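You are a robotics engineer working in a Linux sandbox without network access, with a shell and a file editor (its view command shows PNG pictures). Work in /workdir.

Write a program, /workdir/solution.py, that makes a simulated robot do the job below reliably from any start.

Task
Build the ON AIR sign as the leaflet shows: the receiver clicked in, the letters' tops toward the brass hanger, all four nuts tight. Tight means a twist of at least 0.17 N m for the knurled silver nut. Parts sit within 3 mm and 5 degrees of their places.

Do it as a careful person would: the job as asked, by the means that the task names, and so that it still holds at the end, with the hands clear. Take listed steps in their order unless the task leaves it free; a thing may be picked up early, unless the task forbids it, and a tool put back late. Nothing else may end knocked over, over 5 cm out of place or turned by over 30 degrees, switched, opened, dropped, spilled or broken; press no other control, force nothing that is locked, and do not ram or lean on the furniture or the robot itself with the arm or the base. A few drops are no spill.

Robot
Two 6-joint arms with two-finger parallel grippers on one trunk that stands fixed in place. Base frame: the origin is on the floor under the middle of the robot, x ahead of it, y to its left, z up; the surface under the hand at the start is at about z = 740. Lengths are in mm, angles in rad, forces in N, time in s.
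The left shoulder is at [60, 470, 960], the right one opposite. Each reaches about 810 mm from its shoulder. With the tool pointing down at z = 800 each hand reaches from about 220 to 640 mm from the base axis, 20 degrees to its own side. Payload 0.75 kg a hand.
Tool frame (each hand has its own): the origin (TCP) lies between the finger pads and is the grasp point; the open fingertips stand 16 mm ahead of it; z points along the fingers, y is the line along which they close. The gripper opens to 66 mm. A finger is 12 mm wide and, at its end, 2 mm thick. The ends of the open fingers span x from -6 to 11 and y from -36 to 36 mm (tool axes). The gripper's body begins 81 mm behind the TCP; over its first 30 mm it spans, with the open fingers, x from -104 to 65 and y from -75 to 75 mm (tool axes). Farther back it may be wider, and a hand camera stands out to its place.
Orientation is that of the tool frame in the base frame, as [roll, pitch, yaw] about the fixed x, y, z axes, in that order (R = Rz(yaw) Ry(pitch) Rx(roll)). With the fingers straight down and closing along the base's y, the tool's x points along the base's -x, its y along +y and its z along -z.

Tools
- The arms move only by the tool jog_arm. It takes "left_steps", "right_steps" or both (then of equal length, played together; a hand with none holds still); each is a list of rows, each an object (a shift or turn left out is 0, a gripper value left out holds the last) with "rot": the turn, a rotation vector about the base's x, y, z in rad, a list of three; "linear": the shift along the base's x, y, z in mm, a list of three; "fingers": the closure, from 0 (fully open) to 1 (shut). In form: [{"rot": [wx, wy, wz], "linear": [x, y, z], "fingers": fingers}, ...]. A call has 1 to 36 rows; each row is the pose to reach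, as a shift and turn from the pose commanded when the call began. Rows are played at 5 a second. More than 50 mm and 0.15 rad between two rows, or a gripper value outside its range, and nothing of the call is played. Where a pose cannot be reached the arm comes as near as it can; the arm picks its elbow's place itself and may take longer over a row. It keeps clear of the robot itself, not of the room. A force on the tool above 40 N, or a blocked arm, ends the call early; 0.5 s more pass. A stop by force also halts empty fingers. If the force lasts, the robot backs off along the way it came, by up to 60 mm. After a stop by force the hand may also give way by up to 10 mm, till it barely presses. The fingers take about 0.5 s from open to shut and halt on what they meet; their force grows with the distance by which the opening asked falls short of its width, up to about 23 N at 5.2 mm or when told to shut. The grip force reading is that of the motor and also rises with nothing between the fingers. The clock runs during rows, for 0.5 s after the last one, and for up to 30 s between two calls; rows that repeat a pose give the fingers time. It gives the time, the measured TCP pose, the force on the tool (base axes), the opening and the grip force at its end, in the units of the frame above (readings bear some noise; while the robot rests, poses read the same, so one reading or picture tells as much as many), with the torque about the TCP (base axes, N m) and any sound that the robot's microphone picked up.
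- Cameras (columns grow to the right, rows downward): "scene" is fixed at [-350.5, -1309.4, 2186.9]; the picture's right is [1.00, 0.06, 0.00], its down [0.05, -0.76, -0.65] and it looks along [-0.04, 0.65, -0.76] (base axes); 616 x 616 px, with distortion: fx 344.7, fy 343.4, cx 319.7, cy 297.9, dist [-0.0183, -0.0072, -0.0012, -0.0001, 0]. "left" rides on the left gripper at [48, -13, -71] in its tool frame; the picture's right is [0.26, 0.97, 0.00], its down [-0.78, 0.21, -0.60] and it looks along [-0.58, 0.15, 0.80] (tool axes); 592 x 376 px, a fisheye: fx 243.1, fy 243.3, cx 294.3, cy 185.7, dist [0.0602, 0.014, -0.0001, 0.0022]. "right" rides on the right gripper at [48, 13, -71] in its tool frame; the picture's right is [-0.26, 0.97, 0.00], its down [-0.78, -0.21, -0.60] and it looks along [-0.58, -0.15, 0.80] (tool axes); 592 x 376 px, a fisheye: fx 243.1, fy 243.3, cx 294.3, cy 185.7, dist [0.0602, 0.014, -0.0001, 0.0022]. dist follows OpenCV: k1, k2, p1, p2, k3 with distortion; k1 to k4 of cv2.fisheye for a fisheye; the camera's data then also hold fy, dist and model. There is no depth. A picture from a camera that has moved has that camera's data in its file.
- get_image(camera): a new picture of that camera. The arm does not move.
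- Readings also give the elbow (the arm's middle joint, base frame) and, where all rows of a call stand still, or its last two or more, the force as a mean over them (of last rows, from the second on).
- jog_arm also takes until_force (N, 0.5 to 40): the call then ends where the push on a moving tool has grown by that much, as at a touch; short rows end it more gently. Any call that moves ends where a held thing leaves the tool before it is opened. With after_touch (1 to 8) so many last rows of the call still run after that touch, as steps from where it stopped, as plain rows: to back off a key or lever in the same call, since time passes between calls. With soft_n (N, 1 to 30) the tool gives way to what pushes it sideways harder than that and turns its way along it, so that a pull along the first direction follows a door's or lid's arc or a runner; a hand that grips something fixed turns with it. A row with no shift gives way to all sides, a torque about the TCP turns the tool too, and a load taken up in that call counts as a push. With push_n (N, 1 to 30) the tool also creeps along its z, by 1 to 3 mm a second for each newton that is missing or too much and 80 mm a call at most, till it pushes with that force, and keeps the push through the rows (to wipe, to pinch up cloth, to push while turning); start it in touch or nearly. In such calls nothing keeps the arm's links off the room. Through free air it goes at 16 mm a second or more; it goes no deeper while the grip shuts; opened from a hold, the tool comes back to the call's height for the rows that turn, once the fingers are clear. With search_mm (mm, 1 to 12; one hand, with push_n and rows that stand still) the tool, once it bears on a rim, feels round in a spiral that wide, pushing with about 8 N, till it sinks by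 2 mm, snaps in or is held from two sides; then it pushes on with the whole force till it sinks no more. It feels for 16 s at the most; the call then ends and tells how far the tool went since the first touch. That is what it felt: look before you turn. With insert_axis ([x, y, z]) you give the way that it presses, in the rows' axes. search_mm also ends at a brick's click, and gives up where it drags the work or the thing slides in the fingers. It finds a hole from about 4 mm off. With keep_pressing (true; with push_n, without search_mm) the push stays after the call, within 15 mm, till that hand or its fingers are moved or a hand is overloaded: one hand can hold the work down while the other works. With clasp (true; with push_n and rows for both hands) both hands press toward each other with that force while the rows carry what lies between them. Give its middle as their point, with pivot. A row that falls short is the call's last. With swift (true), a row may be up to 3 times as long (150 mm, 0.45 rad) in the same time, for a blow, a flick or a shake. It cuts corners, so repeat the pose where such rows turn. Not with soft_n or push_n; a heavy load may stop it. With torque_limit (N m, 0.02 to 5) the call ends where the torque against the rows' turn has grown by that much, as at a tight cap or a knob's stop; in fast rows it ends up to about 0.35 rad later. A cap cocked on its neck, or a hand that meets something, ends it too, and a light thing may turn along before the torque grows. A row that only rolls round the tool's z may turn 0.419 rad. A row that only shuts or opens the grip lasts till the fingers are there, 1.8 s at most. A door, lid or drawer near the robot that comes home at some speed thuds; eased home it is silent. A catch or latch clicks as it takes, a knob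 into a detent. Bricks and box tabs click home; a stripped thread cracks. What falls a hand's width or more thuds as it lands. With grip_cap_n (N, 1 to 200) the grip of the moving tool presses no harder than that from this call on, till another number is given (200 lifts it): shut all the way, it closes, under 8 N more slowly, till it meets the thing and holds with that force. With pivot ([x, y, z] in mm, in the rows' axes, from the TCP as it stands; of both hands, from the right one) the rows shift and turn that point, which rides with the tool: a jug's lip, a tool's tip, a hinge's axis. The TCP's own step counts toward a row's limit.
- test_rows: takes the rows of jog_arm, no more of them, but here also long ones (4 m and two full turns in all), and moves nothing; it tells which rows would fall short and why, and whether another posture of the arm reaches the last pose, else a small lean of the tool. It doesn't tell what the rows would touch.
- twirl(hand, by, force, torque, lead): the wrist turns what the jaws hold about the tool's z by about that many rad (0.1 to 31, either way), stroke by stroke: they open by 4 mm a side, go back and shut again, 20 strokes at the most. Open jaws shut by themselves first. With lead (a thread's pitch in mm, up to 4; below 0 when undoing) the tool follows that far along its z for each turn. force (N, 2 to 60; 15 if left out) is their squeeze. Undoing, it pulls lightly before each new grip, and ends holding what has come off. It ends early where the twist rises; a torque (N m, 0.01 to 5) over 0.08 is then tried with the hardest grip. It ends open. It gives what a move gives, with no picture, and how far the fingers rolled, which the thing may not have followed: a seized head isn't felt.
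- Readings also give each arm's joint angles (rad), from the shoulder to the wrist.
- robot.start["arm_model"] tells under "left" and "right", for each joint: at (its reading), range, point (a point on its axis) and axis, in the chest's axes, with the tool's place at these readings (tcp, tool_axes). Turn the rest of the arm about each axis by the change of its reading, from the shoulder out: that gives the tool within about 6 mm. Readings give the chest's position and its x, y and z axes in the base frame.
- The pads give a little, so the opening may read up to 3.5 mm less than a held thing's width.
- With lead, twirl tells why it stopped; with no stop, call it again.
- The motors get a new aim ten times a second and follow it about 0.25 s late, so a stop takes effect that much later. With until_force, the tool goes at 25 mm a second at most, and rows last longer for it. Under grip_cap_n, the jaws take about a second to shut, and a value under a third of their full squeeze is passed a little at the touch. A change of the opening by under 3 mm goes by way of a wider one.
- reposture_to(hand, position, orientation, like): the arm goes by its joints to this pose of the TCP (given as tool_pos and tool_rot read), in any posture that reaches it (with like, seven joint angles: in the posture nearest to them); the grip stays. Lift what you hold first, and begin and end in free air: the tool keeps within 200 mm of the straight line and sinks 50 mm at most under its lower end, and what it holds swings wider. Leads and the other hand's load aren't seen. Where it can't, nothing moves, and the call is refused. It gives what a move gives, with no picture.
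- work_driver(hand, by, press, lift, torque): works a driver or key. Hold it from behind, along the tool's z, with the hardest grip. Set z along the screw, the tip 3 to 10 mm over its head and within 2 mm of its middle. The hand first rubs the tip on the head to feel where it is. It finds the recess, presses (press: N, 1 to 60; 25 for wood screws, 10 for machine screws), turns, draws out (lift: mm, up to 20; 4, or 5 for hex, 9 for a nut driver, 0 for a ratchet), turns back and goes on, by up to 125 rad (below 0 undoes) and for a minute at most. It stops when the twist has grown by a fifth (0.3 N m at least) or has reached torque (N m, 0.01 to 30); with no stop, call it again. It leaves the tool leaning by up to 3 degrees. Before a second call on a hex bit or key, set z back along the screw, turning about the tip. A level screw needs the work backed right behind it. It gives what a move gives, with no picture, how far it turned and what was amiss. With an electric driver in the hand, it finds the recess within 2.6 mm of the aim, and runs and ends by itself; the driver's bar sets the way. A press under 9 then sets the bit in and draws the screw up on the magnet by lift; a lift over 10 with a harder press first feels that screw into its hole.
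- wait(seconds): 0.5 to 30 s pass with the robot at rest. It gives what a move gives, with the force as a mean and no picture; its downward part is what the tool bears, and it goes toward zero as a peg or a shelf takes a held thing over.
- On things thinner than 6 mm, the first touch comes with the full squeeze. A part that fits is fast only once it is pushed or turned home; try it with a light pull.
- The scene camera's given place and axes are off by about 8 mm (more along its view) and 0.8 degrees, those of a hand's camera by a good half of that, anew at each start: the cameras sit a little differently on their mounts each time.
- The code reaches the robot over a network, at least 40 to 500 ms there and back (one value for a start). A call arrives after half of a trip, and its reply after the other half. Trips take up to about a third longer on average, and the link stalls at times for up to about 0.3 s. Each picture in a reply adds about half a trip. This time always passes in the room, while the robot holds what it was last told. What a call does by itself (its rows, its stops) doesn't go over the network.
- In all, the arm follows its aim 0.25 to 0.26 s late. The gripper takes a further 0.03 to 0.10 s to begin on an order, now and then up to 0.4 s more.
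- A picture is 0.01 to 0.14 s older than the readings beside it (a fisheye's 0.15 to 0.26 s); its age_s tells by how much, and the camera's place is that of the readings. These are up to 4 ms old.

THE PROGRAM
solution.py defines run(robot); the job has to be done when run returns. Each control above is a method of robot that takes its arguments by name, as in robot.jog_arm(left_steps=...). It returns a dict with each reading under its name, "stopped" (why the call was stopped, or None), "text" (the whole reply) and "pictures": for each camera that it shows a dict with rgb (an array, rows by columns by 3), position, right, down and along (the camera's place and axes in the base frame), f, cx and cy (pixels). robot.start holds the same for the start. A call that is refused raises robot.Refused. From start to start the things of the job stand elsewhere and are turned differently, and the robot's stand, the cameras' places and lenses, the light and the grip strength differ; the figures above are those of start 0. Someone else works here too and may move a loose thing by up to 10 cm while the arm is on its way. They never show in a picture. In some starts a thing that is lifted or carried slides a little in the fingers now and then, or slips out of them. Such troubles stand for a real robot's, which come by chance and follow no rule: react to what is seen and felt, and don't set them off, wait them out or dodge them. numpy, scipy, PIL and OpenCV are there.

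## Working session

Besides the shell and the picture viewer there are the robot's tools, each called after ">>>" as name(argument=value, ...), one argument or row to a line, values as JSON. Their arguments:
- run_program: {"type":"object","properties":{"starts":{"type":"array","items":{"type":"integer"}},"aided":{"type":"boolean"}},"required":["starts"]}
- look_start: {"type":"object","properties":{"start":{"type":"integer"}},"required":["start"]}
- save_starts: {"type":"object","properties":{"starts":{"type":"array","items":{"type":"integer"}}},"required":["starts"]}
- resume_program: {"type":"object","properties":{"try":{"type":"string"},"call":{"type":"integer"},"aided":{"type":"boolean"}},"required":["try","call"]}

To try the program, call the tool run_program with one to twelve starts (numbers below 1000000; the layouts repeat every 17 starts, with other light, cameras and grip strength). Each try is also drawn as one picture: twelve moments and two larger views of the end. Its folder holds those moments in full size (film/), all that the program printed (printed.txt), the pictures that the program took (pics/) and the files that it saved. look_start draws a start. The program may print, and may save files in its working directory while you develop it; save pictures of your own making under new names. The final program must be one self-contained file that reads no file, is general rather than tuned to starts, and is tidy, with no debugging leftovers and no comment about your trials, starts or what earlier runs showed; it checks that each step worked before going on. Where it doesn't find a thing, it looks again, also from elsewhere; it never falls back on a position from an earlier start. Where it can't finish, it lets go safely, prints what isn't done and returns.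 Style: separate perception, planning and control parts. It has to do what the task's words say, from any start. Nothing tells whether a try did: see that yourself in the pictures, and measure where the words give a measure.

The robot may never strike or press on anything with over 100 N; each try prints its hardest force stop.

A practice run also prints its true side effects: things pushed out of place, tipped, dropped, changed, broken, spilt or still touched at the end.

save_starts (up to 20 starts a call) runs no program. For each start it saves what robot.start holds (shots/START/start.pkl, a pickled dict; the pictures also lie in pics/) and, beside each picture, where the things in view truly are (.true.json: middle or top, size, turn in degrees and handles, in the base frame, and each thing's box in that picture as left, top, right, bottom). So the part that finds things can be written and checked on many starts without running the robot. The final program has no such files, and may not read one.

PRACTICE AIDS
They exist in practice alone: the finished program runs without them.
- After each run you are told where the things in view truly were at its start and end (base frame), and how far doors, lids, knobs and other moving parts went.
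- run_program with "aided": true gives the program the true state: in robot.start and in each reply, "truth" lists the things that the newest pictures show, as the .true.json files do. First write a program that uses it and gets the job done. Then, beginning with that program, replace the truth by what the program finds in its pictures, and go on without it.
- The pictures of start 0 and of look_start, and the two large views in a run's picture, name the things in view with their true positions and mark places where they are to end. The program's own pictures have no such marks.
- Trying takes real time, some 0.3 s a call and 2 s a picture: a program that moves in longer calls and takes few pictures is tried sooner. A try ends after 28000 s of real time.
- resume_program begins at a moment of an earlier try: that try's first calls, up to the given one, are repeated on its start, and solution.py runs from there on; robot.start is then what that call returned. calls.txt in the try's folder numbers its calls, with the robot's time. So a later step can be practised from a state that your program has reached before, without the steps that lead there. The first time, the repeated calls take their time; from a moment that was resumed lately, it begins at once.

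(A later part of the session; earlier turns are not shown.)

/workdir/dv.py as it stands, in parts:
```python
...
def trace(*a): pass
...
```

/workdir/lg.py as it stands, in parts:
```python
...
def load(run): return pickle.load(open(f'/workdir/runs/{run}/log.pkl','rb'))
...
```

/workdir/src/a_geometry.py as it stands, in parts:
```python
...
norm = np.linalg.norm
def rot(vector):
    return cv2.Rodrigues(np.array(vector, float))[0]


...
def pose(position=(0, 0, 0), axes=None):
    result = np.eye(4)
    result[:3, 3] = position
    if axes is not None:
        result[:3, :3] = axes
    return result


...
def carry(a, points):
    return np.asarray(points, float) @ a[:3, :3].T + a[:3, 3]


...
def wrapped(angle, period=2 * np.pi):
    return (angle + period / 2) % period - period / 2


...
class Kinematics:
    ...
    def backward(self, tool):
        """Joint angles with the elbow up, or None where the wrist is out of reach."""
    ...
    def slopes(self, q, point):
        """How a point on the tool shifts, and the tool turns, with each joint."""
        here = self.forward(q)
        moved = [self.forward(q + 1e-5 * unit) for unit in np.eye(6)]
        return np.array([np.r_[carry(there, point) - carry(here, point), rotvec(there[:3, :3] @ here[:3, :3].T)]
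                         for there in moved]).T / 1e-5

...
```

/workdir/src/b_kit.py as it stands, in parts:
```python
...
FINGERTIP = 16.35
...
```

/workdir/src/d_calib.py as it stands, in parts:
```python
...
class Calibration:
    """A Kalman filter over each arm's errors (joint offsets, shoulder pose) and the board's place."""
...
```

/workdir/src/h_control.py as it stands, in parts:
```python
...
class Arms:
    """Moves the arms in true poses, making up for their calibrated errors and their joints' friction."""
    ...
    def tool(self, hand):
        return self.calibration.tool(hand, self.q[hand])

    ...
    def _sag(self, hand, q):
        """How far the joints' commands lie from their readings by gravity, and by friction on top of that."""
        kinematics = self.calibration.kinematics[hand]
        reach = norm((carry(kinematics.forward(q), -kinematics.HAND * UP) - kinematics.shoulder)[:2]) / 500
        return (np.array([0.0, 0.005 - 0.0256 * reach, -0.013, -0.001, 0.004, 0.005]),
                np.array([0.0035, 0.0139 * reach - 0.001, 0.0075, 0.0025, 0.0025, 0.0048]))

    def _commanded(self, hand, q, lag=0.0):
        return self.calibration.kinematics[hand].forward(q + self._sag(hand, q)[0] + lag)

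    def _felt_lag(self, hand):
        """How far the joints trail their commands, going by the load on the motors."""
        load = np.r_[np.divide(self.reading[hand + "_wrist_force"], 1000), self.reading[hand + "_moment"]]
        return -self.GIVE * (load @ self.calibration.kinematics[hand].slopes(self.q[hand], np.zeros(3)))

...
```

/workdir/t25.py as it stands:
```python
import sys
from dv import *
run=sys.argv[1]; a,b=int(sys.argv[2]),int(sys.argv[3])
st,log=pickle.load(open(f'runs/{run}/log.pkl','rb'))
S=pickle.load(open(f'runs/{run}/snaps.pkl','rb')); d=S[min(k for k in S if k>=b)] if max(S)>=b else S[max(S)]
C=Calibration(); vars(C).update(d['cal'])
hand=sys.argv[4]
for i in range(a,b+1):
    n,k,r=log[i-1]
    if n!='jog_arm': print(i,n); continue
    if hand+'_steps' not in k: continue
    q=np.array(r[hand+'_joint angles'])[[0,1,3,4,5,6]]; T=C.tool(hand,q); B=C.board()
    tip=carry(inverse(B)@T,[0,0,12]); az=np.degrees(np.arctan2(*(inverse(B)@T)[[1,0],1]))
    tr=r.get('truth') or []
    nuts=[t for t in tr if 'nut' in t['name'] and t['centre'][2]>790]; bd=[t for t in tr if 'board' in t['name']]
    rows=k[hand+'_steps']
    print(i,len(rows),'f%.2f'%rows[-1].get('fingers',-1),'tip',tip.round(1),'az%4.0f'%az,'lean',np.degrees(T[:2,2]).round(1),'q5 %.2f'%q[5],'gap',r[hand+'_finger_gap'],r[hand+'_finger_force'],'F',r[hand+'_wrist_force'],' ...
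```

```bash
cd /workdir; cat > t54.py <<'EOF'
from dv import *
import re
# per nut: tip offset from the stud (in tool x,y), height, gap, twist, for each jog call after first spin
for run in sys.argv[1:]:
    st,log=pickle.load(open(f'runs/{run}/log.pkl','rb')); S=pickle.load(open(f'runs/{run}/snaps.pkl','rb'))
    L=open(f'runs/{run}/trace.txt').read().split('\n')
    fits=[(int(l.split()[0]),int(l.split()[3]),l.split()[4]) for l in L if ' FIT nut' in l]; ks=sorted(S)
    for a,stud,hand in fits:
        b=min([k for k in ks if k>a]+[len(log)]); C=Calibration(); vars(C).update(S[a]['cal']); o=[]; on=False; p0=None
        for i in range(a,b):
            n,k,r=log[i]
            if n!='jog_arm' or hand+'_steps' not in k: continue
            q=np.array(r[hand+'_joint angles'])[[0,1,3,4,5,6]]; T=C.tool(hand,q); tip=carry(T,[0,0,12])
            if not on and 'torque_limit' in k: on=True; p0=prev
            prev=tip
            if not on: continue
            rows=k[hand+'_steps']; f=rows[-1].get('fingers')
            tag=('F' if f==1 else 'b') if 'torque_limit' in k else ('P' if f==1 and len(rows)>5 else 'o') if f is not None else 'c'
            if tag in 'oc': continue
            d=tip-p0
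            o.append('%s(%.0f,%.0f)%s%s'%(tag,d[0],d[1],'g%.0f'%r[hand+'_finger_gap'] if tag!='b' and not 22<r[hand+'_finger_gap']<24.5 else '','!' if r['stopped'] else ''))
        print(run[-3:],a,stud,hand[0],' '.join(o))
EOF
python3 t54.py 014_start205 014_start206 014_start213 014_start219 014_start220
```

```text
205 503 1 r F(1,-0) b(-0,-1) F(1,-0) b(-0,-1) F(-0,-1) b(-0,-0) F(-1,-0) b(-2,-1) F(-2,-1) b(-1,0) F(-2,-1) b(-2,0) F(-2,-2) b(-1,-0) F(-2,-2)! P(-5,-2)
205 562 0 l F(0,-1) b(-1,-1) F(-1,1) b(-0,-1) F(0,-0) b(-1,-2) F(-0,-2) b(-2,-2) F(-0,-2) b(-1,-2) F(-1,-1) b(-2,-2) F(-1,-1) b(-2,-2) F(-2,-3) b(-2,-3) F(-3,-3)! P(-2,-2)
205 629 3 l F(-1,-0) b(-1,-0) F(-2,1) b(-1,-1) F(-2,0) b(-2,1) F(-2,1) b(-7,9)! b(2,19) F(-3,7)g0
205 719 2 r F(-0,1) b(1,0) F(1,1) b(-0,1) F(0,-1) b(1,1) F(2,1) b(0,1) F(0,0) b(1,1) F(-0,-0) b(-0,1) F(-0,-1) b(1,1) F(1,-1)! P(2,-2)
206 457 3 r F(-1,1) b(-2,-0) F(-2,-1) b(0,-1) F(-0,-1) b(-0,-1) F(-1,-1) b(-1,-2) F(-0,-1) b(-0,-1) F(-1,-3) b(-1,-2) F(-1,-3) b(-0,-3) F(-1,-3)! P(-2,-6)
206 515 0 r F(0,-1) b(-3,-2) F(-2,-3) b(-3,-2) F(-2,-3) b(-2,-3) F(-3,-3) b(-2,-2) F(-3,-3) b(-3,-1) F(-4,-2) b(-3,-1) F(-2,-1) b(-2,-2) F(-4,-1)! P(-3,-1)
206 571 2 l F(1,-2) b(2,-5) F(2,-4) b(3,-6) F(10,-5)g0!
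206 676 1 l F(1,0) b(-0,-0) F(1,-1) b(-0,1) F(-1,1) b(1,-1) F(-1,-1) b(0,-2) F(1,-1) b(1,-2) F(1,-1) b(-1,-5) F(-2,-5) b(-1,-5) F(-0,-1) b(-0,-4) F(-0,-4)! P(-2,-4)
213 611 3 r F(-0,1) b(-3,-1) F(-4,-2) b(-4,3) F(-6,3) b(-4,3) F(-4,2) b(-3,2) F(-4,3) b(-4,3) F(-5,3) b(-5,2) F(-7,-0) b(-4,3) F(-8,2) b(-5,4) F(-8,1) b(-5,3) F(-4,3)! P(-0,1)g21
213 672 2 l F(-1,4) b(1,-0) F(1,1) b(1,1) F(1,2) b(-10,-1) F(-7,5)g0
213 769 1 l F(-1,1) b(-5,-1) F(-1,6) b(-3,3) F(-1,5) b(-4,3) F(-1,4) b(-3,3) F(-2,4) b(-3,3) F(-2,5) b(-3,3) F(-1,7) b(-2,2) F(2,9) b(-5,-4) F(-16,-7)g0
213 863 0 r F(-0,1) b(-1,-1) F(-1,-2) b(-2,-2) F(-2,-3) b(-1,-2) F(-1,-1) b(-0,-2) F(-3,-2) b(-1,-2) F(-1,-0) b(-1,-1) F(-1,-3) b(1,-4) F(1,-2)! P(-0,-4)
219 547 3 r F(-0,1) b(0,0) F(-1,1) b(-1,-0) F(-1,-1) b(1,-0) F(-1,-0) b(-1,0) F(-1,-0) b(-1,0) F(-1,-0) b(0,1) F(-1,-3) b(-0,-0) F(-3,-2)! P(-8,-4)g22
219 623 2 l F(0,-1) b(0,-3) F(1,-4) b(1,-4) F(-0,-4) b(-1,-3) F(-0,-4) b(-1,-4) F(3,-3) b(-0,-4) F(1,-3) b(0,-3) F(0,-3) b(0,-3) F(1,-4) b(-11,-21) F(-10,-22)g0
219 734 1 l F(1,-1) b(0,1) F(-1,-0) b(1,-0) F(1,1) b(-1,0) F(-1,1) b(-1,1) F(-0,1) b(-1,2) F(-0,2) b(10,-8) F(11,-10)g0
219 827 0 r F(-0,-1) b(-0,-1) F(-2,-2) b(0,-1) F(-1,-1) b(-2,-2) F(-2,-2) b(-1,-1) F(-2,-0) b(-2,-2) F(-3,-3) b(-2,-3) F(-3,-2) b(-2,-2) F(-2,-2)! P(-6,-2)
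220 628 1 r F(1,-2) b(0,-2) F(-1,-3) b(-0,-3) F(-0,-2) b(-0,-2) F(-1,-2) b(-0,-1) F(-1,-2) b(-0,-1) F(-0,-1) b(0,-1) F(0,-2) b(-0,-2) F(-1,-2)! P(-5,-3)
220 694 0 l F(0,0) b(-1,3) F(-0,3) b(0,2) F(0,2) b(0,3) F(0,2) b(0,2) F(0,2) b(-0,1) F(0,2) b(-0,3) F(-0,2) b(-1,4) F(2,2)! P(0,2)
220 758 2 r F(0,-1) b(1,-0) F(-0,0) b(0,-1) F(0,0) b(1,-0) F(-0,-1) b(1,-0) F(-2,-1) b(-0,0) F(-1,-0) b(-1,1) F(-1,-1) b(1,-0) F(-1,-3) b(-1,-1) F(5,-9)g0!
220 875 3 l F(-1,-1) b(-1,1) F(-2,-0) b(1,1) F(-1,1) b(1,-1) F(0,-0) b(1,1) F(0,1) b(3,2) F(2,2) b(3,1) F(-1,1) b(1,1) F(3,4) b(2,1) F(1,1)! P(-3,-0)
```

```bash
cd /workdir; python3 t25.py 014_start205 645 664 left | cut -c1-230; echo; python3 t25.py 014_start219 658 672 left | cut -c1-230; echo;  python3 t25.py 014_start219 756 766 left | cut -c1-230; echo; python3 t25.py 014_start213 690 704 left | cut -c1-230
```

```text
645 get_image
646 8 f-1.00 tip [ 82.7 -58.5  59.9] az  45 lean [-0.8  0.4] q5 1.83 gap 23.4 33.2 F [2.0, -0.9, 5.8] Mz -0.05 [] [] 
647 get_image
648 22 f1.00 tip [ 82.9 -57.4  59.7] az 132 lean [-0.9  0.5] q5 -2.93 gap 23.2 32.8 F [-0.6, -0.5, 0.9] Mz 0.15 [] [] 
649 get_image
650 3 f0.53 tip [ 82.9 -57.4  59.7] az 132 lean [-0.9  0.5] q5 -2.94 gap 31.2 0.0 F [-1.7, 1.3, -0.1] Mz 0.08 [] [] 
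651 17 f0.53 tip [ 82.4 -57.4  59.1] az 108 lean [-0.8  0.4] q5 2.93 gap 31.2 0.1 F [3.5, -3.1, 0.2] Mz -0.05 [] [] 
652 17 f1.00 tip [ 83.9 -56.8  57.5] az 133 lean [-1.   0.7] q5 -2.92 gap 23.2 33.0 F [-2.1, 1.7, -0.5] Mz 0.12 [] [] 
653 3 f0.53 tip [ 84.2 -56.6  58.1] az 132 lean [-1.1  0.8] q5 -2.93 gap 31.2 0.0 F [-3.3, 5.0, -0.6] Mz 0.1 [] [] 
654 17 f0.53 tip [ 82.2 -57.8  58.6] az 109 lean [-0.8  0.4] q5 2.93 gap 31.2 0.0 F [3.6, -4.1, -0.3] Mz -0.04 [] [] 
655 17 f1.00 tip [ 83.2 -56.9  57.5] az 133 lean [-1.   0.5] q5 -2.93 gap 23.2 32.9 F [4.8, -4.5, 1.0] Mz 0.11 [] [] 
656 3 f0.53 tip [ 84.1 -56.4  57.5] az 132 lean [-1.1  0.8] q5 -2.94 gap 31.2 0.1 F [0.0, -0.4, -1.1] Mz 0.09 [] [] 
657 17 f0.53 tip [ 84.2 -56.6  56.7] az 109 lean [-1.   0.7] q5 2.93 gap 31.2 0.0 F [2.1, -1.2, -1.2] Mz -0.09 [] [] 
658 17 f1.00 tip [ 84.4 -56.5  56.7] az 133 lean [-1.1  0.7] q5 -2.93 gap 23.5 32.8 F [-4.5, 3.3, 0.2] Mz 0.08 [] [] 
659 3 f0.53 tip [ 83.9 -56.1  56.7] az 132 lean [-1.2  0.6] q5 -2.94 gap 30.5 0.2 F [-0.9, 0.7, -1.0] Mz 0.06 [] [] 
660 8 f-1.00 tip [ 84.8 -55.6  62.6] az 132 lean [-0.9  0.6] q5 -2.94 gap 30.5 0.1 F [4.6, -5.4, -0.9] Mz 0.01 [] [] 
661 8 f-1.00 tip [ 89.9 -51.1  57.5] az 132 lean [-1.5  1.6] q5 -2.94 gap 30.5 0.1 F [2.3, -2.2, -2.8] Mz -0.06 [] [] 
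662 17 f0.53 tip [ 92.9 -53.3  59.4] az -40 lean [-1.6  2.2] q5 0.35 gap 30.5 0.0 F [-6.3, 6.3, 0.5] Mz 0.07 [] [] stopped in row 13 (left hand): the torque grew by the amount asked; th
663 9 f0.53 tip [100.9 -63.8  61.2] az 109 lean [-1.5  2.8] q5 2.93 gap 30.2 0.0 F [2.7, 2.3, 5.7] Mz -0.24 [] [] 
664 17 f1.00 tip [ 90.6 -56.4  61.8] az 133 lean [-0.9  1.9] q5 -2.92 gap 0.0 24.2 F [4.9, -3.6, 1.5] Mz 0.06 [] [] 

658 17 f0.53 tip [-78.2 -60.   63.3] az -68 lean [ 0.  -0.2] q5 2.93 gap 31.5 0.0 F [-1.3, 1.9, -0.7] Mz -0.05 [] [] 
659 17 f1.00 tip [-79.5 -58.4  62.3] az -43 lean [-0.1 -0.2] q5 -2.93 gap 23.1 32.6 F [-2.1, 4.0, 0.0] Mz 0.13 [] [] 
660 3 f0.53 tip [-81.4 -59.4  62.3] az -43 lean [-0.3  0.3] q5 -2.93 gap 31.1 0.1 F [-2.8, 5.5, -0.7] Mz 0.06 [] [] 
661 17 f0.53 tip [-80.1 -59.4  62.3] az -68 lean [-0.1  0.1] q5 2.93 gap 31.1 0.1 F [-0.8, 2.4, -0.5] Mz -0.05 [] [] 
662 13 f1.00 tip [-80.1 -59.4  62.3] az  54 lean [-0.1  0.1] q5 -1.23 gap 23.4 33.4 F [1.5, -2.6, 0.7] Mz 0.08 [] [] 
663 3 f0.53 tip [-79.3 -59.   62.3] az  54 lean [-0.  -0.1] q5 -1.24 gap 31.5 0.0 F [-0.3, -1.2, -0.5] Mz 0.06 [] [] 
664 13 f0.53 tip [-80.1 -59.4  62.3] az -67 lean [-0.1  0.1] q5 2.94 gap 31.5 0.0 F [-2.0, 4.4, -2.0] Mz -0.02 [] [] 
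665 8 f-1.00 tip [-78.2 -57.9  57.3] az -67 lean [-0.3  0.4] q5 2.95 gap 31.5 0.2 F [0.6, 0.4, -1.5] Mz -0.06 [] [] 
666 35 f1.00 tip [-78.7 -59.1  56.6] az  88 lean [-0.2  0.7] q5 -0.64 gap 23.4 32.3 F [1.1, -1.2, -0.7] Mz 0.09 [] [] 
667 3 f0.53 tip [-77.6 -58.8  56.5] az  87 lean [-0.1  0.4] q5 -0.65 gap 31.5 0.0 F [0.6, -0.6, -2.0] Mz 0.05 [] [] 
668 8 f-1.00 tip [-72.3 -56.8  62. ] az  87 lean [ 0.2 -0.4] q5 -0.65 gap 31.5 0.1 F [0.1, 0.2, -1.9] Mz -0.03 [] [] 
669 12 f0.53 tip [-60.5 -68.9  62.4] az -68 lean [ 0.  -1.3] q5 2.94 gap 31.1 0.1 F [-1.6, -3.3, -1.8] Mz -0.12 [] [] 
670 8 f-1.00 tip [-61.7 -68.4  62.1] az -68 lean [ 0.1 -0.4] q5 2.95 gap 31.1 0.0 F [-6.5, 10.3, 4.0] Mz 0.15 [] [] 
671 8 f-1.00 tip [-60.7 -68.9  62.1] az -68 lean [0.  0.1] q5 2.96 gap 31.1 0.0 F [-2.3, 3.3, 5.0] Mz 0.17 [] [] 
672 35 f1.00 tip [-59.4 -67.6  62.4] az  86 lean [ 0.3 -0.2] q5 -0.63 gap 0.0 23.8 F [-4.0, 6.8, 0.5] Mz 0.06 [] [] 

756 3 f0.53 tip [-84.   58.2  56.3] az -32 lean [-0.9  1.4] q5 -2.94 gap 30.8 0.0 F [-7.8, 8.5, -1.8] Mz -0.01 [] [] 
757 17 f0.53 tip [-84.1  58.4  56.3] az -56 lean [-0.8  1.4] q5 2.94 gap 30.8 0.1 F [-4.7, 4.4, -0.5] Mz -0.04 [] [] 
758 17 f1.00 tip [-83.9  59.4  55.7] az -31 lean [-0.8  1.1] q5 -2.93 gap 23.1 33.3 F [-0.4, 0.8, 0.4] Mz 0.11 [] [] 
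759 3 f0.53 tip [-84.2  58.4  56.4] az -32 lean [-1.   1.2] q5 -2.94 gap 31.1 0.0 F [-7.5, 8.0, -0.6] Mz 0.06 [] [] 
760 17 f0.53 tip [-84.9  58.3  55.8] az -55 lean [-1.   1.4] q5 2.94 gap 31.1 0.0 F [-1.7, 2.8, -0.5] Mz -0.11 [] [] 
761 17 f1.00 tip [-84.9  58.9  55.2] az -32 lean [-0.9  1.4] q5 -2.93 gap 23.4 32.9 F [-4.0, 5.2, 0.2] Mz 0.03 [] [] 
762 3 f0.53 tip [-84.6  59.2  55.8] az -32 lean [-0.8  1.3] q5 -2.94 gap 31.1 0.1 F [-2.6, 3.3, -0.8] Mz 0.07 [] [] 
763 8 f-1.00 tip [-78.   65.9  65.3] az -32 lean [ 0.4 -0.1] q5 -2.94 gap 31.1 0.1 F [-0.8, 1.8, 1.7] Mz -0.05 [] [] 
764 8 f-1.00 tip [-73.7  70.3  61.7] az -32 lean [ 0.5 -0.5] q5 -2.94 gap 31.1 0.0 F [4.8, -6.6, -0.4] Mz -0.04 [] [] 
765 17 f0.53 tip [-76.4  70.2  61.7] az -55 lean [ 0.6 -0.2] q5 2.94 gap 31.1 0.1 F [-5.9, 7.4, -1.8] Mz -0.08 [] [] 
766 11 f1.00 tip [-74.2  71.4  60.5] az 116 lean [ 0.8 -0.8] q5 -0.36 gap 0.0 24.2 F [7.9, -8.6, 0.3] Mz 0.07 [] [] 

690 5 f-1.00 tip [-82.5 -60.4  68.7] az  62 lean [0.3 0.8] q5 -0.95 gap 23.5 33.1 F [0.9, -1.3, -3.0] Mz -0.04 [] [] 
691 8 f-1.00 tip [-83.1 -60.7  63.8] az  62 lean [0.1 1.1] q5 -0.95 gap 23.5 33.3 F [0.4, 0.5, 1.4] Mz -0.05 [] [] 
692 get_image
693 10 f1.00 tip [-87.  -61.4  63.4] az -51 lean [-0.1  2. ] q5 -2.93 gap 23.5 32.5 F [-2.9, 6.9, 3.6] Mz 0.18 [] [] 
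694 get_image
695 3 f0.53 tip [-84.7 -61.1  63.3] az -52 lean [-0.   1.4] q5 -2.94 gap 31.5 0.0 F [-0.3, 3.5, 1.7] Mz 0.08 [] [] 
696 17 f0.53 tip [-83.  -60.1  63.8] az -76 lean [0.2 1. ] q5 2.93 gap 31.5 0.0 F [0.1, 0.2, 0.8] Mz -0.1 [] [] 
697 17 f1.00 tip [-84.6 -59.5  61.8] az -51 lean [0.2 1.2] q5 -2.92 gap 23.5 33.0 F [1.4, -1.0, 0.0] Mz 0.12 [] [] 
698 3 f0.53 tip [-84.9 -60.3  61.9] az -51 lean [0.2 1.4] q5 -2.93 gap 31.5 0.0 F [0.3, -1.6, -0.2] Mz 0.1 [] [] 
699 17 f0.53 tip [-84.6 -60.1  62.4] az -76 lean [0.2 1.4] q5 2.93 gap 31.5 0.1 F [-1.4, 2.5, -0.9] Mz -0.08 [] [] 
700 17 f1.00 tip [-85.  -60.   60.4] az -51 lean [0.3 1.4] q5 -2.92 gap 23.5 33.0 F [-0.6, 2.0, -0.2] Mz 0.15 [] [] 
701 3 f0.53 tip [-85.  -61.8  60.4] az -52 lean [-0.2  1.4] q5 -2.94 gap 31.5 0.1 F [-2.0, 1.6, -0.9] Mz 0.06 [] [] 
702 8 f-1.00 tip [-88.3 -63.   64.3] az -52 lean [-0.   1.6] q5 -2.94 gap 31.5 0.1 F [4.3, -6.4, -0.7] Mz -0.14 [] [] 
703 17 f0.53 tip [-82.4 -71.1  64.2] az -77 lean [-0.2  1. ] q5 2.93 gap 31.1 0.0 F [2.6, -8.8, -0.7] Mz -0.28 [] [] 
704 17 f1.00 tip [-87.9 -67.9  63.9] az -51 lean [-0.2  1.8] q5 -2.92 gap 0.0 24.9 F [-0.6, -1.3, -1.4] Mz 0.07 [] [] 
```

```bash
cd /workdir; cat src/b_kit.py; sed -n 1,163p src/a_geometry.py | sed -n 85,163p
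```

```text
# =====================================================================================
# The kit. A thing's own frame has its origin in the middle of its top face; the board's
# +y points to the hanger, the plate's +y to the tops of the letters.
# =====================================================================================

TABLE = 740.0
# The robot's stand: no table lies nearer than its front, and the arms don't go under its top.
STAND_FRONT, STAND_TOP = 178.0, 826.0
PANEL = (100.0, 75.0)
HANGER = (14.0, 12.0), (0.0, 87.0)
WINDOW = (72.0, 47.0)
SHEET = 5.0
STUDS = np.array([[84.0, 59.0], [-84.0, 59.0], [-84.0, -59.0], [84.0, -59.0]])
STUD_RADIUS, STUD_HEIGHT = 3.0, 55.0
SOCKET_AT, SOCKET_OUTER, SOCKET_INNER, SOCKET_HEIGHT = (0.0, -18.0), (25.6, 15.6), (22.8, 12.8), 6.0
RECEIVER = (22.0, 12.0)
HEIGHT = {"board": 14.0, "receiver": 17.0, "long": 25.0, "short": 14.0, "nut": 14.0, "frame": SHEET, "plate": SHEET}
RADIUS = {"long": 9.5, "short": 9.3, "nut": 12.5, "receiver": 25.0}
FACE_RADIUS = {"long": 9.55, "short": 9.3, "nut": 11.6}
BORE = {"long": 3.4, "short": 3.4, "frame": 3.5}
ROUND, PANELS = ("long", "short", "nut"), ("frame", "plate")
NAMES = {"board": "back board", "receiver": "receiver", "long": "long silver spacer", "frame": "gold frame",
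         "short": "short black spacer", "plate": "lettered plate", "nut": "knurled nut"}
# The height of each part's top face over the board's, once it is in its place.
SEAT = {"receiver": 17.0, "long": 25.0, "frame": 30.0, "short": 44.0, "plate": 49.0, "nut": 63.0}
# How far each part goes down from meeting the studs' tips, or the socket's rim, to its place.
ENTRY = {kind: (SOCKET_HEIGHT if kind == "receiver" else STUD_HEIGHT) - SEAT[kind] + HEIGHT[kind] for kind in SEAT}

# The wooden H that the frame or the plate comes on: its bars' half sizes and middles.
REST_BARS = [((7, 80), (55, 0)), ((7, 80), (-55, 0)), ((55, 7), (0, 0))]
REST_HEIGHT = 14.0

LETTER_RADIUS, LETTER_AXIS, LETTER_FOOT = 2.85, 10.0, 1.7
LETTER_STROKES = [(-42.9, 22.9, -42.9, 42.0), (-10.9, 22.9, -10.9, 42.0), (-35.3, 50.0, -17.3, 50.0),
                  (11.0, 4.9, 11.0, 53.0), (43.1, 4.9, 43.1, 53.0), (18.6, 48.9, 35.6, 8.8),
                  (-59.6, -51.8, -44.2, -7.4), (-22.1, -52.4, -37.3, -8.1), (-48.3, -38.8, -31.3, -38.8),
                  (0.0, -52.1, 0.0, -5.1), (24.0, -52.1, 24.0, -5.1), (28.8, -7.9, 41.8, -7.9),
                  (28.8, -30.0, 41.8, -29.6), (40.3, -36.6, 53.1, -51.9)]
LETTER_BOWS = [(-26.9, 24.7, 16.6, 200, 340), (42.0, -18.9, 10.7, -80, 80)]

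# The fingers in tool axes, as (x, distance outward from half the opening, z).
FINGERTIP = 16.35
FINGER_HULLS = [
    [(-1.1, 0, 16.3), (9, 0, 16.3), (-0.5, 2, 16.3), (9, 2, 16.3), (-26.5, 7.3, -54), (20, 5.8, -40),
     (20, 27, -40), (-20, 27, -50), (20, 7.6, -58), (-24, 7.8, -59)],
    [(19, 5.8, -38), (19, 27, -38), (25, 6.5, -45), (25, 28, -45), (28.5, 7, -53), (28.5, 29, -53),
     (26, 8, -61), (26, 30, -61), (10, 7, -55), (10, 28, -55)],
    [(-26, 7.3, -55), (23, 7.5, -58), (23, 31, -58), (-26, 30, -55), (-20, 8, -70), (23, 8, -72),
     (23, 32, -72), (-20, 30, -70)]]
BODY_BOX, CAMERA_BOX = ((-104, -75, -111), (65, 75, -81)), ((28, -36, -85), (66, 36, -62))
OPEN = 66.0


def mouths(kind):
    """The points on a part's underside at which it meets the studs or the socket."""
    places = STUDS if kind in PANELS else np.zeros((1, 2))
    return np.c_[places, np.full(len(places), -HEIGHT[kind])]


def letter_spine(pitch):
    """Points along the middle of the letters, and the direction of the stroke at each."""
    points, along = [], []
    for stroke in LETTER_STROKES:
        a, b = np.array(stroke[:2]), np.array(stroke[2:])
        count = int(norm(b - a) / pitch)
        points.append(a + (np.arange(count)[:, None] + 0.5) / count * (b - a))
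        along.append(np.tile((b - a) / norm(b - a), (count, 1)))
    for x, y, radius, first, last in LETTER_BOWS:
        angle = np.radians(np.linspace(first, last, int(35 / pitch)))
        points.append(np.c_[x + radius * np.cos(angle), y + radius * np.sin(angle)])
        along.append(np.c_[-np.sin(angle), np.cos(angle)])
    return np.vstack(points), np.vstack(along)


    axes = a[:3, :3]
    return np.block([[axes, np.cross(a[:3, 3], axes.T).T], [np.zeros((3, 3)), axes]])


def yaw_of(a):
    return float(np.arctan2(a[1, 0], a[0, 0]))


def lean_of(a):
    return float(np.arccos(np.clip(abs(a[2, 2]), 0, 1)))


def wrapped(angle, period=2 * np.pi):
    return (angle + period / 2) % period - period / 2


def spread(shift, height, lean, yaw):
    """Covariance of a step, from its standard deviations."""
    return np.diag(np.square([shift, shift, height, lean, lean, yaw]))


class Kinematics:
    """One arm as its motors see it: joint angles to the tool's pose and back."""

    UPPER_ARM, FOREARM, HAND = np.array([60.0, 0.0, 300.0]), 300.0, 199.7
    TOOL_AXES = np.array([[0.0, 0, 1], [0, 1, 0], [-1, 0, 0]])
    LOW = np.array([-3.0, -1.75, 0.45, -3.0, -1.75, -2.95])
    HIGH = np.array([3.0, 1.18, 3.0, 3.0, 2.12, 2.95])

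    def __init__(self, hand):
        self.sign = -1 if hand == "left" else 1
        self.shoulder = np.array([60.0, -470.0 * self.sign, 960.0])

    def forward(self, q):
        axes = rot_z(self.sign * q[0]) @ rot_y(q[1])
        elbow = self.shoulder + axes @ self.UPPER_ARM
        axes = axes @ rot_y(q[2] - np.pi / 2)
        wrist = elbow + self.FOREARM * axes[:, 0]
        axes = axes @ rot_x(self.sign * q[3]) @ rot_y(q[4]) @ rot_x(self.sign * q[5])
        return pose(wrist + self.HAND * axes[:, 0], axes @ self.TOOL_AXES)

    def backward(self, tool):
        """Joint angles with the elbow up, or None where the wrist is out of reach."""
        wrist = tool[:3, 3] - self.HAND * tool[:3, 2] - self.shoulder
        far, upper, fore = norm(wrist), norm(self.UPPER_ARM), self.FOREARM
        if not 50 < far < upper + fore:
            return None
        heading = np.arctan2(wrist[1], wrist[0])
        kink = np.arctan2(self.UPPER_ARM[0], self.UPPER_ARM[2])
        rise = np.arcsin(wrist[2] / far) + np.arccos((upper**2 + far**2 - fore**2) / (2 * upper * far))
        shoulder = np.pi / 2 - kink - rise
        elbow = np.pi + kink - np.arccos((upper**2 + fore**2 - far**2) / (2 * upper * fore))
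        rest = (rot_z(heading) @ rot_y(shoulder + elbow - np.pi / 2)).T @ tool[:3, :3] @ self.TOOL_AXES.T
        return np.array([self.sign * heading, shoulder, elbow,
                         self.sign * np.arctan2(rest[1, 0], -rest[2, 0]),
                         np.arccos(np.clip(rest[0, 0], -1, 1)),
                         self.sign * np.arctan2(rest[0, 1], rest[0, 2])])

    def slopes(self, q, point):
        """How a point on the tool shifts, and the tool turns, with each joint."""
        here = self.forward(q)
        moved = [self.forward(q + 1e-5 * unit) for unit in np.eye(6)]
        return np.array([np.r_[carry(there, point) - carry(here, point), rotvec(there[:3, :3] @ here[:3, :3].T)]
                         for there in moved]).T / 1e-5

    def roll_room(self, q):
        """How far the wrist can still turn clockwise, and anticlockwise, as seen from behind the tool."""
        return self.HIGH[5] - self.sign * q[5], self.sign * q[5] - self.LOW[5]

    def allows(self, q):
        return q is not None and bool(np.all(q > self.LOW) and np.all(q < self.HIGH)) \
            and q[4] > 0.18 and abs(q[3]) < 1.5


def tool_pose(position, yaw=0.0, lean=0.0):
    """Fingers down with the camera looking along `yaw`, then leaning that way by `lean`."""
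    return pose(position, rot_z(yaw) @ rot_y(-lean) @ np.diag([-1.0, 1.0, -1.0]))
```

```bash
cd /workdir; cat > t55.py <<'EOF'
from dv import *
# dead-reckoned command minus reading minus sag, mrad, from a snapshot on
run=sys.argv[1]; a,b=int(sys.argv[2]),int(sys.argv[3]); hand=sys.argv[4]; show=int(sys.argv[5]) if len(sys.argv)>5 else a
st,log=pickle.load(open(f'runs/{run}/log.pkl','rb')); S=pickle.load(open(f'runs/{run}/snaps.pkl','rb'))
d=S[a]; C=Calibration(); vars(C).update(d['cal']); K=C.kinematics[hand]
A=Arms.__new__(Arms); A.calibration=C
cmd=A._commanded(hand,d['arms']['q'][hand],d['arms']['lag'][hand]); pq=d['arms']['q'][hand]
np.set_printoptions(precision=1,suppress=True,linewidth=220,floatmode='fixed',sign=' ')
for i in range(a+1,b+1):
    n,k,r=log[i-1]
    if n!='jog_arm' or hand+'_steps' not in k: continue
    rows=k[hand+'_steps']; row=rows[-1]
    cmd=pose(cmd[:3,3]+row.get('linear',np.zeros(3)),rot(np.array(row.get('rot',np.zeros(3))))@cmd[:3,:3])
    q=K.backward(pose(r[hand+'_tool_pos'],Rotation.from_euler('xyz',r[hand+'_tool_rot']).as_matrix()))
    qc=K.backward(cmd); lag=wrapped(qc-q-A._sag(hand,q)[0])
    A.q={hand:q}; A.reading=r
    if i>=show: print(i,len(rows),'f%.1f'%row.get('fingers',-1),'dq',(1000*(q-pq))[:5],'lag',1000*lag,'felt',(1000*A._felt_lag(hand))[:5],'S' if r['stopped'] else '')
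    pq=q
print('band',1000*A._sag(hand,q)[1],'slopes',K.slopes(q,[0,0,12])[:3,:5].T/1000*10)
EOF
python3 t55.py 014_start219 734 766 left
```

```text
735 12 f-1.0 dq [ -55.2  329.9 -806.1    2.1  474.5] lag [ -1.8 -10.4  17.2  -2.1  -8.5   0.1] felt [ -3.4  -5.4  -6.6   0.1 -10.6] 
737 5 f-1.0 dq [  0.0   3.7  46.3  -8.8 -58.0] lag [-0.1 -7.6  8.3  1.9  2.4 -4.8] felt [-3.9  3.8 10.3  0.5 20.1] 
739 5 f-1.0 dq [ 0.2  5.8 -7.8 -0.0  7.9] lag [ 1.2 -6.4 10.8  0.5 -8.7 -3.2] felt [ -1.8  -8.7  -9.0  -2.9 -12.9] 
740 5 f-1.0 dq [ 0.2  0.2 -1.1  2.1  0.8] lag [ 2.0 -4.4  6.5 -1.6 -3.4 -1.6] felt [ -6.8  -8.2  -8.8  -3.6 -12.9] 
741 5 f-1.0 dq [-0.1 -0.9  1.3 -0.0 -1.6] lag [ 2.3 -3.5  4.6 -0.6 -1.4 -0.8] felt [-2.1 -3.9 -3.5 -1.1 -4.9] 
743 8 f-1.0 dq [ 0.9  8.9 -5.3 -0.2  3.5] lag [ 0.8  5.0 10.7 -0.4 -5.7 -1.5] felt [-0.9  2.0 -2.6 -1.0 -7.6] 
745 14 f1.0 dq [ -0.1   8.9 -15.9   0.5   8.7] lag [  0.3  -3.5  26.1   0.8 -13.9  -9.8] felt [ -2.0  -7.5 -11.2  -3.0 -18.6] 
747 3 f0.5 dq [-0.9  1.8 -3.1 -0.1  6.0] lag [  1.2  -5.3  29.2   0.9 -20.0  -3.6] felt [-2.9  1.4 -1.1 -2.0 -3.7] 
748 17 f0.5 dq [ 0.3 -0.8  3.5 -2.7  1.6] lag [  0.9  -4.3  25.2   3.4 -21.1   8.3] felt [  2.3  -5.8 -12.4   1.2 -23.9] 
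749 17 f1.0 dq [ 1.2 -2.5  7.4  0.6 -9.5] lag [ -0.4  -2.1  18.4   3.0 -12.2 -13.2] felt [  4.5  -6.7  -9.1   1.1 -14.8] 
750 3 f0.5 dq [-0.7 -0.1  0.1  2.7  3.0] lag [  0.3  -2.1  18.3   0.3 -15.2  -4.7] felt [  5.9  -3.5  -8.2   2.0 -15.9] 
751 17 f0.5 dq [-0.1  1.4 -6.9 -2.0  1.2] lag [  0.5  -3.2  24.6   2.0 -15.8   4.8] felt [-3.4  3.8  1.1  1.1 -1.0] 
752 17 f1.0 dq [-2.2  3.7 -1.1  2.2  1.9] lag [  2.6  -7.2  26.3   0.1 -18.4 -13.6] felt [  3.0  -9.0 -13.3  -1.7 -22.7] 
753 3 f0.5 dq [ 0.2  0.9 -1.4 -0.8 -2.9] lag [  2.5  -8.1  27.7   0.9 -15.5  -6.1] felt [-4.4  2.4  4.2 -2.9  7.6] 
754 17 f0.5 dq [ 5.0 -1.9  8.7 -3.3 -0.5] lag [ -2.4  -6.0  18.4   3.9 -14.4   8.9] felt [-1.1 -5.0 -4.0  0.5 -5.3] 
755 17 f1.0 dq [-2.9 -1.8  4.7  1.4 -3.3] lag [  0.4  -4.6  14.4   2.8 -11.8 -10.9] felt [  1.2  -7.7 -13.1  -1.3 -23.3] 
756 3 f0.5 dq [-0.0  2.7 -7.9 -0.6  7.1] lag [  0.4  -7.2  22.3   3.5 -18.8  -5.6] felt [ -0.7 -11.2 -11.9  -2.3 -17.4] 
757 17 f0.5 dq [ 0.3 -0.8  1.7 -2.7 -2.6] lag [  0.3  -6.0  19.8   5.9 -15.4   6.7] felt [ -4.0  -5.4  -6.4  -2.6 -10.4] 
758 17 f1.0 dq [-1.7  0.2  1.8  3.6 -5.9] lag [  1.9  -6.7  18.9   2.5 -10.4 -17.5] felt [ 2.9  0.4 -0.5  0.5 -1.6] 
759 3 f0.5 dq [ 0.2  0.7 -1.2  1.0  5.8] lag [  1.7  -7.3  20.1   1.5 -16.1  -6.1] felt [ -0.5  -7.9 -10.2  -0.9 -16.6] 
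760 17 f0.5 dq [ 0.3 -0.2  0.8 -2.1  0.6] lag [  1.6  -6.7  18.4   3.4 -15.8   8.0] felt [ 2.8 -3.7 -3.7  2.3 -5.8] 
761 17 f1.0 dq [ 0.2  0.8  0.9 -0.2 -3.9] lag [  1.3  -7.9  18.5   3.7 -12.8 -13.0] felt [ 3.9 -2.9 -5.3  2.1 -9.3] 
762 3 f0.5 dq [-0.3  0.6 -1.5  0.2  2.4] lag [  1.6  -8.5  19.9   3.5 -15.2  -5.4] felt [ 2.8 -4.1 -4.2 -0.6 -5.7] 
763 8 f-1.0 dq [ -0.1   1.2 -36.0   1.5  -0.4] lag [  3.5  -5.0  30.1   1.9 -14.9  -1.0] felt [ 3.6  2.8 -0.4  1.0 -3.8] 
764 8 f-1.0 dq [  0.4  27.6 -39.3   1.6   8.3] lag [  3.0 -13.7  33.2   1.9 -23.6  -4.0] felt [-6.4  3.6  6.5 -0.0 12.5] 
765 17 f0.5 dq [-1.3 -6.4 13.3 -2.9 -5.1] lag [  4.3  -6.8  18.9   4.6 -17.4   5.6] felt [  3.2 -10.5 -10.2   0.3 -15.4] 
766 11 f1.0 dq [  0.3   0.6   1.6   3.2 -15.0] lag [  4.9  -8.7  19.9  -1.3  -5.0 -15.7] felt [  1.4   7.5  10.3   1.9  18.0] 
band [  3.5  14.8   7.5   2.5   2.5   4.8] slopes [[-4.2 -3.9  0.0]
 [-1.0  1.1 -5.7]
 [-1.8  2.1 -3.0]
 [-1.6 -1.3 -0.1]
 [-1.4  1.6 -0.0]]
```

```bash
cd /workdir; cat > t56.py <<'EOF'
from dv import *
# every call between a nut's first spin and its push, compactly: kind, lateral step, height
for run in sys.argv[1:]:
    st,log=pickle.load(open(f'runs/{run}/log.pkl','rb')); S=pickle.load(open(f'runs/{run}/snaps.pkl','rb'))
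    L=open(f'runs/{run}/trace.txt').read().split('\n')
    fits=[(int(l.split()[0]),int(l.split()[3]),l.split()[4]) for l in L if ' FIT nut' in l]; ks=sorted(S)
    for a,stud,hand in fits:
        b=min([k for k in ks if k>a]+[len(log)]); C=Calibration(); vars(C).update(S[a]['cal']); o=[]; on=False
        for i in range(a,b):
            n,k,r=log[i]
            if n!='jog_arm' or hand+'_steps' not in k: continue
            q=np.array(r[hand+'_joint angles'])[[0,1,3,4,5,6]]; T=C.tool(hand,q); tip=carry(T,[0,0,FINGERTIP])
            on|='torque_limit' in k
            rows=k[hand+'_steps']; f=rows[-1].get('fingers')
            if on and f==1 and 'torque_limit' not in k and len(rows)>5: o.append('P%.0f%s'%(norm((tip-prev)[:2]),'X' if r[hand+'_finger_gap']<15 else '')); break
            if on and f is None: o.append('c%.0f>%.0f/%.0f'%(prev[2]-754,tip[2]-754,norm((tip-prev)[:2])))
            elif on and 'torque_limit' in k: o.append(('F' if f==1 else 'b')+('X' if r[hand+'_finger_gap']<15 else '')+('!' if r['stopped'] else ''))
            prev=tip
        print(run[-3:],stud,hand[0],'q2 %.2f'%q[2],''.join(x if len(x)==1 else ' '+x+' ' for x in o))
EOF
python3 t56.py $(ls runs | grep 014_)
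```

```text
205 1 r q2 1.67 FbFbFbFbFbFbFb F!  P3 
205 0 l q2 1.49 FbFbF c52>53/2 bFbFbFbFbFb F!  P1 
205 3 l q2 1.22 FbFbFbF c52>58/1  c58>53/7  b! b FX 
205 2 r q2 1.17 F c55>58/1 bFbFbFbFbFbFb c61>55/3  F!  P1 
206 3 r q2 1.89 FbF c51>54/1 bFbFbFbFbFb F!  P4 
206 0 r q2 1.54 FbFbFbF c51>53/2 bFbFbFb F!  P1 
206 2 l q2 1.45 F c55>57/3 bF c57>60/2 b FX! 
206 1 l q2 1.13 FbFbF c51>53/3 bFbFbFbFbFb F!  P1 
207 1 r q2 1.72 FbFbFbF c52>56/3 bFbFbF c58>58/1  c58>58/1 b c58>57/2  c57>58/0 Fb F!  P8X 
207 0 l q2 1.78 FbFbF c52>57/0  c57>56/3 bFbFbFbFb F!  P4 
207 3 l q2 1.40 FbFbFbF c53>56/3 bFbFbFbFb F!  P11X 
207 2 r q2 1.45 F c54>59/4 bFbFbFbFbF c61>60/1 bF c61>59/2 b c59>55/1 F c56>58/2 b c58>54/2 F c55>58/1 b c60>55/1  FX! 
208 2 l q2 1.65 F c54>57/2 bFbFb FX 
208 3 r q2 1.61 FbF c50>58/2  c58>55/3 bFbFbFbFbFbFb F!  P8X 
208 1 l q2 1.28 FbFbF c52>54/1 bFbFbFbFb F!  P4 
208 0 r q2 1.22 FbFbFbF c52>54/1 bFbFbFb F!  P0 
210 2 l q2 1.80 F c55>60/2  c60>59/6 bFbFbFbFbFbF c60>58/2 b c58>56/3 F c56>61/1  c61>58/4 b c59>57/5  F!  P4 
210 1 l q2 1.52 FbFbF c52>55/1 bFbFbFbFb F!  P3 
210 3 r q2 1.58 FbFbFbF c52>52/1 bFbFbFb F!  P3 
210 0 r q2 1.16 FbFbFbF c52>55/0 bFbFbFbFb F!  P4 
212 3 r q2 1.62 FbFbF c51>57/2 bFbFbFbFb F!  P2 
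212 2 l q2 1.52 F c55>59/7 bFbFbF c57>61/5  c61>56/3  b!  c57>57/0  c57>58/0  b!  c58>62/2 b FX 
212 1 l q2 1.14 FbFbFbFbFbFbFb F!  P3 
212 0 r q2 1.03 FbFbFbF c52>53/2 bFbFbFb F!  P1 
213 3 r q2 1.69 FbF c49>55/3 bFbFbFbFbFbFbFb c57>55/2  F!  P4 
213 2 l q2 1.58 FbFbF c56>60/4 b FX 
213 1 l q2 1.22 F c58>56/1 bFbFbFbFbFbFbFb c58>58/1  c58>57/1  FX 
213 0 r q2 1.20 FbF c51>53/1 bF c52>53/1 bFbFbFbFb F!  P2 
214 2 l q2 1.78 F c55>64/1  c64>59/5 bFbFbFbFbFbFb c61>56/7 F c56>59/3 b c59>56/5  F!  P4 
214 3 r q2 1.63 FbFbF c52>54/1 bFbFbFbFb F!  P5 
214 1 l q2 1.52 FbFbFbFbF c52>56/1 bFbFb F!  P3 
214 0 r q2 1.25 FbFbFbFbFbFbFb F!  P3 
217 3 r q2 1.71 FbFbF c52>54/3 bFbFbFbFbFb F!  P3 
217 2 l q2 1.76 F c54>60/2 bFbFbFbFbF c61>59/4 bFb c59>57/4 F c56>61/1  c61>59/4 b c60>57/5  c57>56/4  F!  P7X 
217 1 l q2 1.64 FbFbFbFbFbF c52>55/4 bFbF P4 
217 0 r q2 1.25 FbFbF c51>55/2 bFbFbFbFb F!  P3 
218 2 l q2 1.68 F c55>58/1 bFbFbFbFb FX! 
218 3 r q2 1.72 FbFbF c52>53/2 bFbFbFbFbFb F!  P3 
218 0 r q2 1.29 FbF c51>53/1 bFbFbFbFbFbFb F!  P5 
218 1 l q2 1.37 FbF c53>56/1 bFbFbFbFbFb F!  P6 
219 3 r q2 1.69 FbFbF c51>54/1 bFbFbFbFb F!  P5 
219 2 l q2 1.42 F c56>60/4 bFbFbFbFbFbFb c58>53/2 F c52>57/6 b c58>58/1  c58>58/1  FX 
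219 1 l q2 0.87 FbFbFbFbFbF c51>61/10  c61>57/6 b FX 
219 0 r q2 1.27 FbFbF c52>53/0 bF c51>54/1 bFbFbFb F!  P4 
220 1 r q2 1.62 FbFbFbF c52>54/1 bFbFbFb F!  P3 
220 0 l q2 1.64 FbFbFbFbFbF c52>57/1 bFb F!  P1 
220 2 r q2 1.26 F c56>60/2 bFbFbFbFbFbFb c60>57/3 F c56>60/2 b c60>56/1  FX! 
220 3 l q2 1.07 FbF c52>54/3 bFbFbFbFbFbFb F!  P5 
```

```bash
cd /workdir; python3 t48.py 2>&1 | cut -c1-200
```

```text
102 3 r g29 free 0.12 T2195 M-0.23 slip11 b0 S | T2200 M-0.11 slip18 b0 S
102 0 r g29 free 0.11 T2174 M0.38 slip19 b0 - | T2181 M-0.25 slip6 b0 S
103 1 r g27 free 0.14 T2180 M-0.40 slip45 b0 S
103 0 l g26 free 0.09 T2140 M0.18 slip8 b-1 -
105 0 l g34 free 0.12 T2125 M0.11 slip3 b0 -
105 1 r g33 free 0.11 T2187 M-0.09 slip31 b-1 S
106 2 r g31 free 0.11 T2183 M-0.28 slip7 b-1 S | T2186 M-0.50 slip31 b1 S
106 3 r g31 free 0.09 T2181 M-0.01 slip31 b1 S | T2185 M-0.13 slip2 b-1 S
106 0 l g31 free 0.09 T2178 M-0.18 slip14 b0 S | T2183 M-0.20 slip7 b0 S
108 3 r g27 free 0.12 T2184 M-0.09 slip37 b0 S
108 0 r g27 free 0.14 T2093 M0.12 slip5 b0 -
109 0 r g23 free 0.14 T2282 M0.05 slip5 b0 -
110 0 r g26 free 0.11 T2182 M-0.12 slip20 b-1 S
110 3 l g25 free 0.09 T2200 M-0.15 slip33 b-1 S
110 1 r g26 free 0.08 T2081 M0.18 slip3 b0 - | T2177 M-0.32 slip8 b1 S | T2179 M-0.42 slip30 b0 S
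112 3 r g33 free 0.09 T2182 M0.35 slip36 b-1 - | T2187 M-0.15 slip6 b1 S
113 3 r g33 free 0.12 T2185 M-0.53 slip5 b0 S | T2185 M-0.22 slip18 b0 S
120 1 r g33 free 0.10 T2171 M-0.25 slip2 b0 S
120 0 l g33 free 0.10 T2173 M-0.33 slip1 b0 S
120 3 l g33 free 0.12 T2173 M-0.30 slip2 b1 S
120 2 r g33 free 0.11 T2170 M-0.21 slip-4 b0 S
121 3 r g33 free 0.10 T2237 M0.10 slip0 b0 - | T2316 M-0.23 slip-1 b0 S
121 2 l g34 free 0.13 T2169 M-0.31 slip3 b0 S
121 1 l g33 free 0.09 T2169 M-0.26 slip3 b0 S
121 0 r g33 free 0.09 T2172 M-0.22 slip-2 b0 S
124 2 l g21 free 0.10 T2133 M0.13 slip-1 b0 - | T2168 M-0.21 slip0 b0 S
124 3 r g21 free 0.09 T2173 M-0.18 slip5 b0 S
124 1 l g21 free 0.10 T2094 M0.08 slip12 b-3 - | T2176 M-0.18 slip-2 b0 S
124 0 r g21 free 0.08 T2094 M0.07 slip1 b0 - | T2172 M-0.19 slip8 b0 S
126 0 l g31 free 0.10 T2123 M0.15 slip4 b0 - | T2174 M-0.25 slip-1 b0 S
126 1 r g32 free 0.14 T2174 M-0.22 slip8 b0 S
126 2 r g31 free 0.12 T2288 M0.09 slip-3 b-1 - | T2496 M0.18 slip-2 b1 - | T2534 M-0.26 slip0 b0 S
126 3 l g30 free 0.10 T2117 M0.14 slip1 b0 - | T2171 M-0.29 slip5 b0 S
127 3 r g23 free 0.13 T2172 M-0.13 slip17 b0 S
127 2 l g23 free 0.09 T2170 M-0.16 slip2 b0 S
127 0 r g23 free 0.10 T2137 M0.17 slip4 b0 - | T2177 M-0.13 slip3 b0 S
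131 2 l g26 free 0.10 T2175 M-0.20 slip6 b0 S
131 3 r g26 free 0.10 T2084 M0.08 slip3 b0 - | T2290 M0.15 slip-1 b0 - | T2499 M0.13 slip-3 b0 - | T2535 M-0.14 slip-2 b0 S
131 1 l g26 free 0.10 T2092 M0.18 slip-2 b1 - | T2172 M-0.22 slip24 b0 S
131 0 r g26 free 0.12 T2174 M-0.26 slip4 b0 S
132 3 r g23 free 0.10 T2173 M-0.14 slip13 b0 S
132 2 l g23 free 0.11 T2171 M0.30 slip31 b0 - | T2174 M-0.13 slip32 b0 S
132 0 r g23 free 0.10 T2121 M0.12 slip3 b-1 - | T2174 M-0.11 slip33 b0 S
132 1 l g23 free 0.15 T2171 M0.20 slip2 b0 - | T2175 M-0.22 slip11 b0 S
134 3 r g33 free 0.12 T2157 M0.32 slip0 b0 - | T2176 M-0.33 slip10 b0 S
134 2 l g33 free 0.10 T2169 M-0.34 slip4 b0 S
134 1 l g32 free 0.10 T2174 M-0.17 slip-4 b1 S
134 0 r g33 free 0.13 T2156 M0.22 slip0 b0 - | T2178 M-0.36 slip5 b0 S
135 1 r g33 free 0.08 T2173 M-0.24 slip17 b0 S
135 0 l g33 free 0.09 T2175 M-0.35 slip18 b-1 S
135 2 r g33 free 0.10 T2170 M-0.18 slip-2 b0 S
135 3 l g33 free 0.10 T2099 M0.13 slip-1 b1 - | T2169 M-0.19 slip16 b-1 S
```

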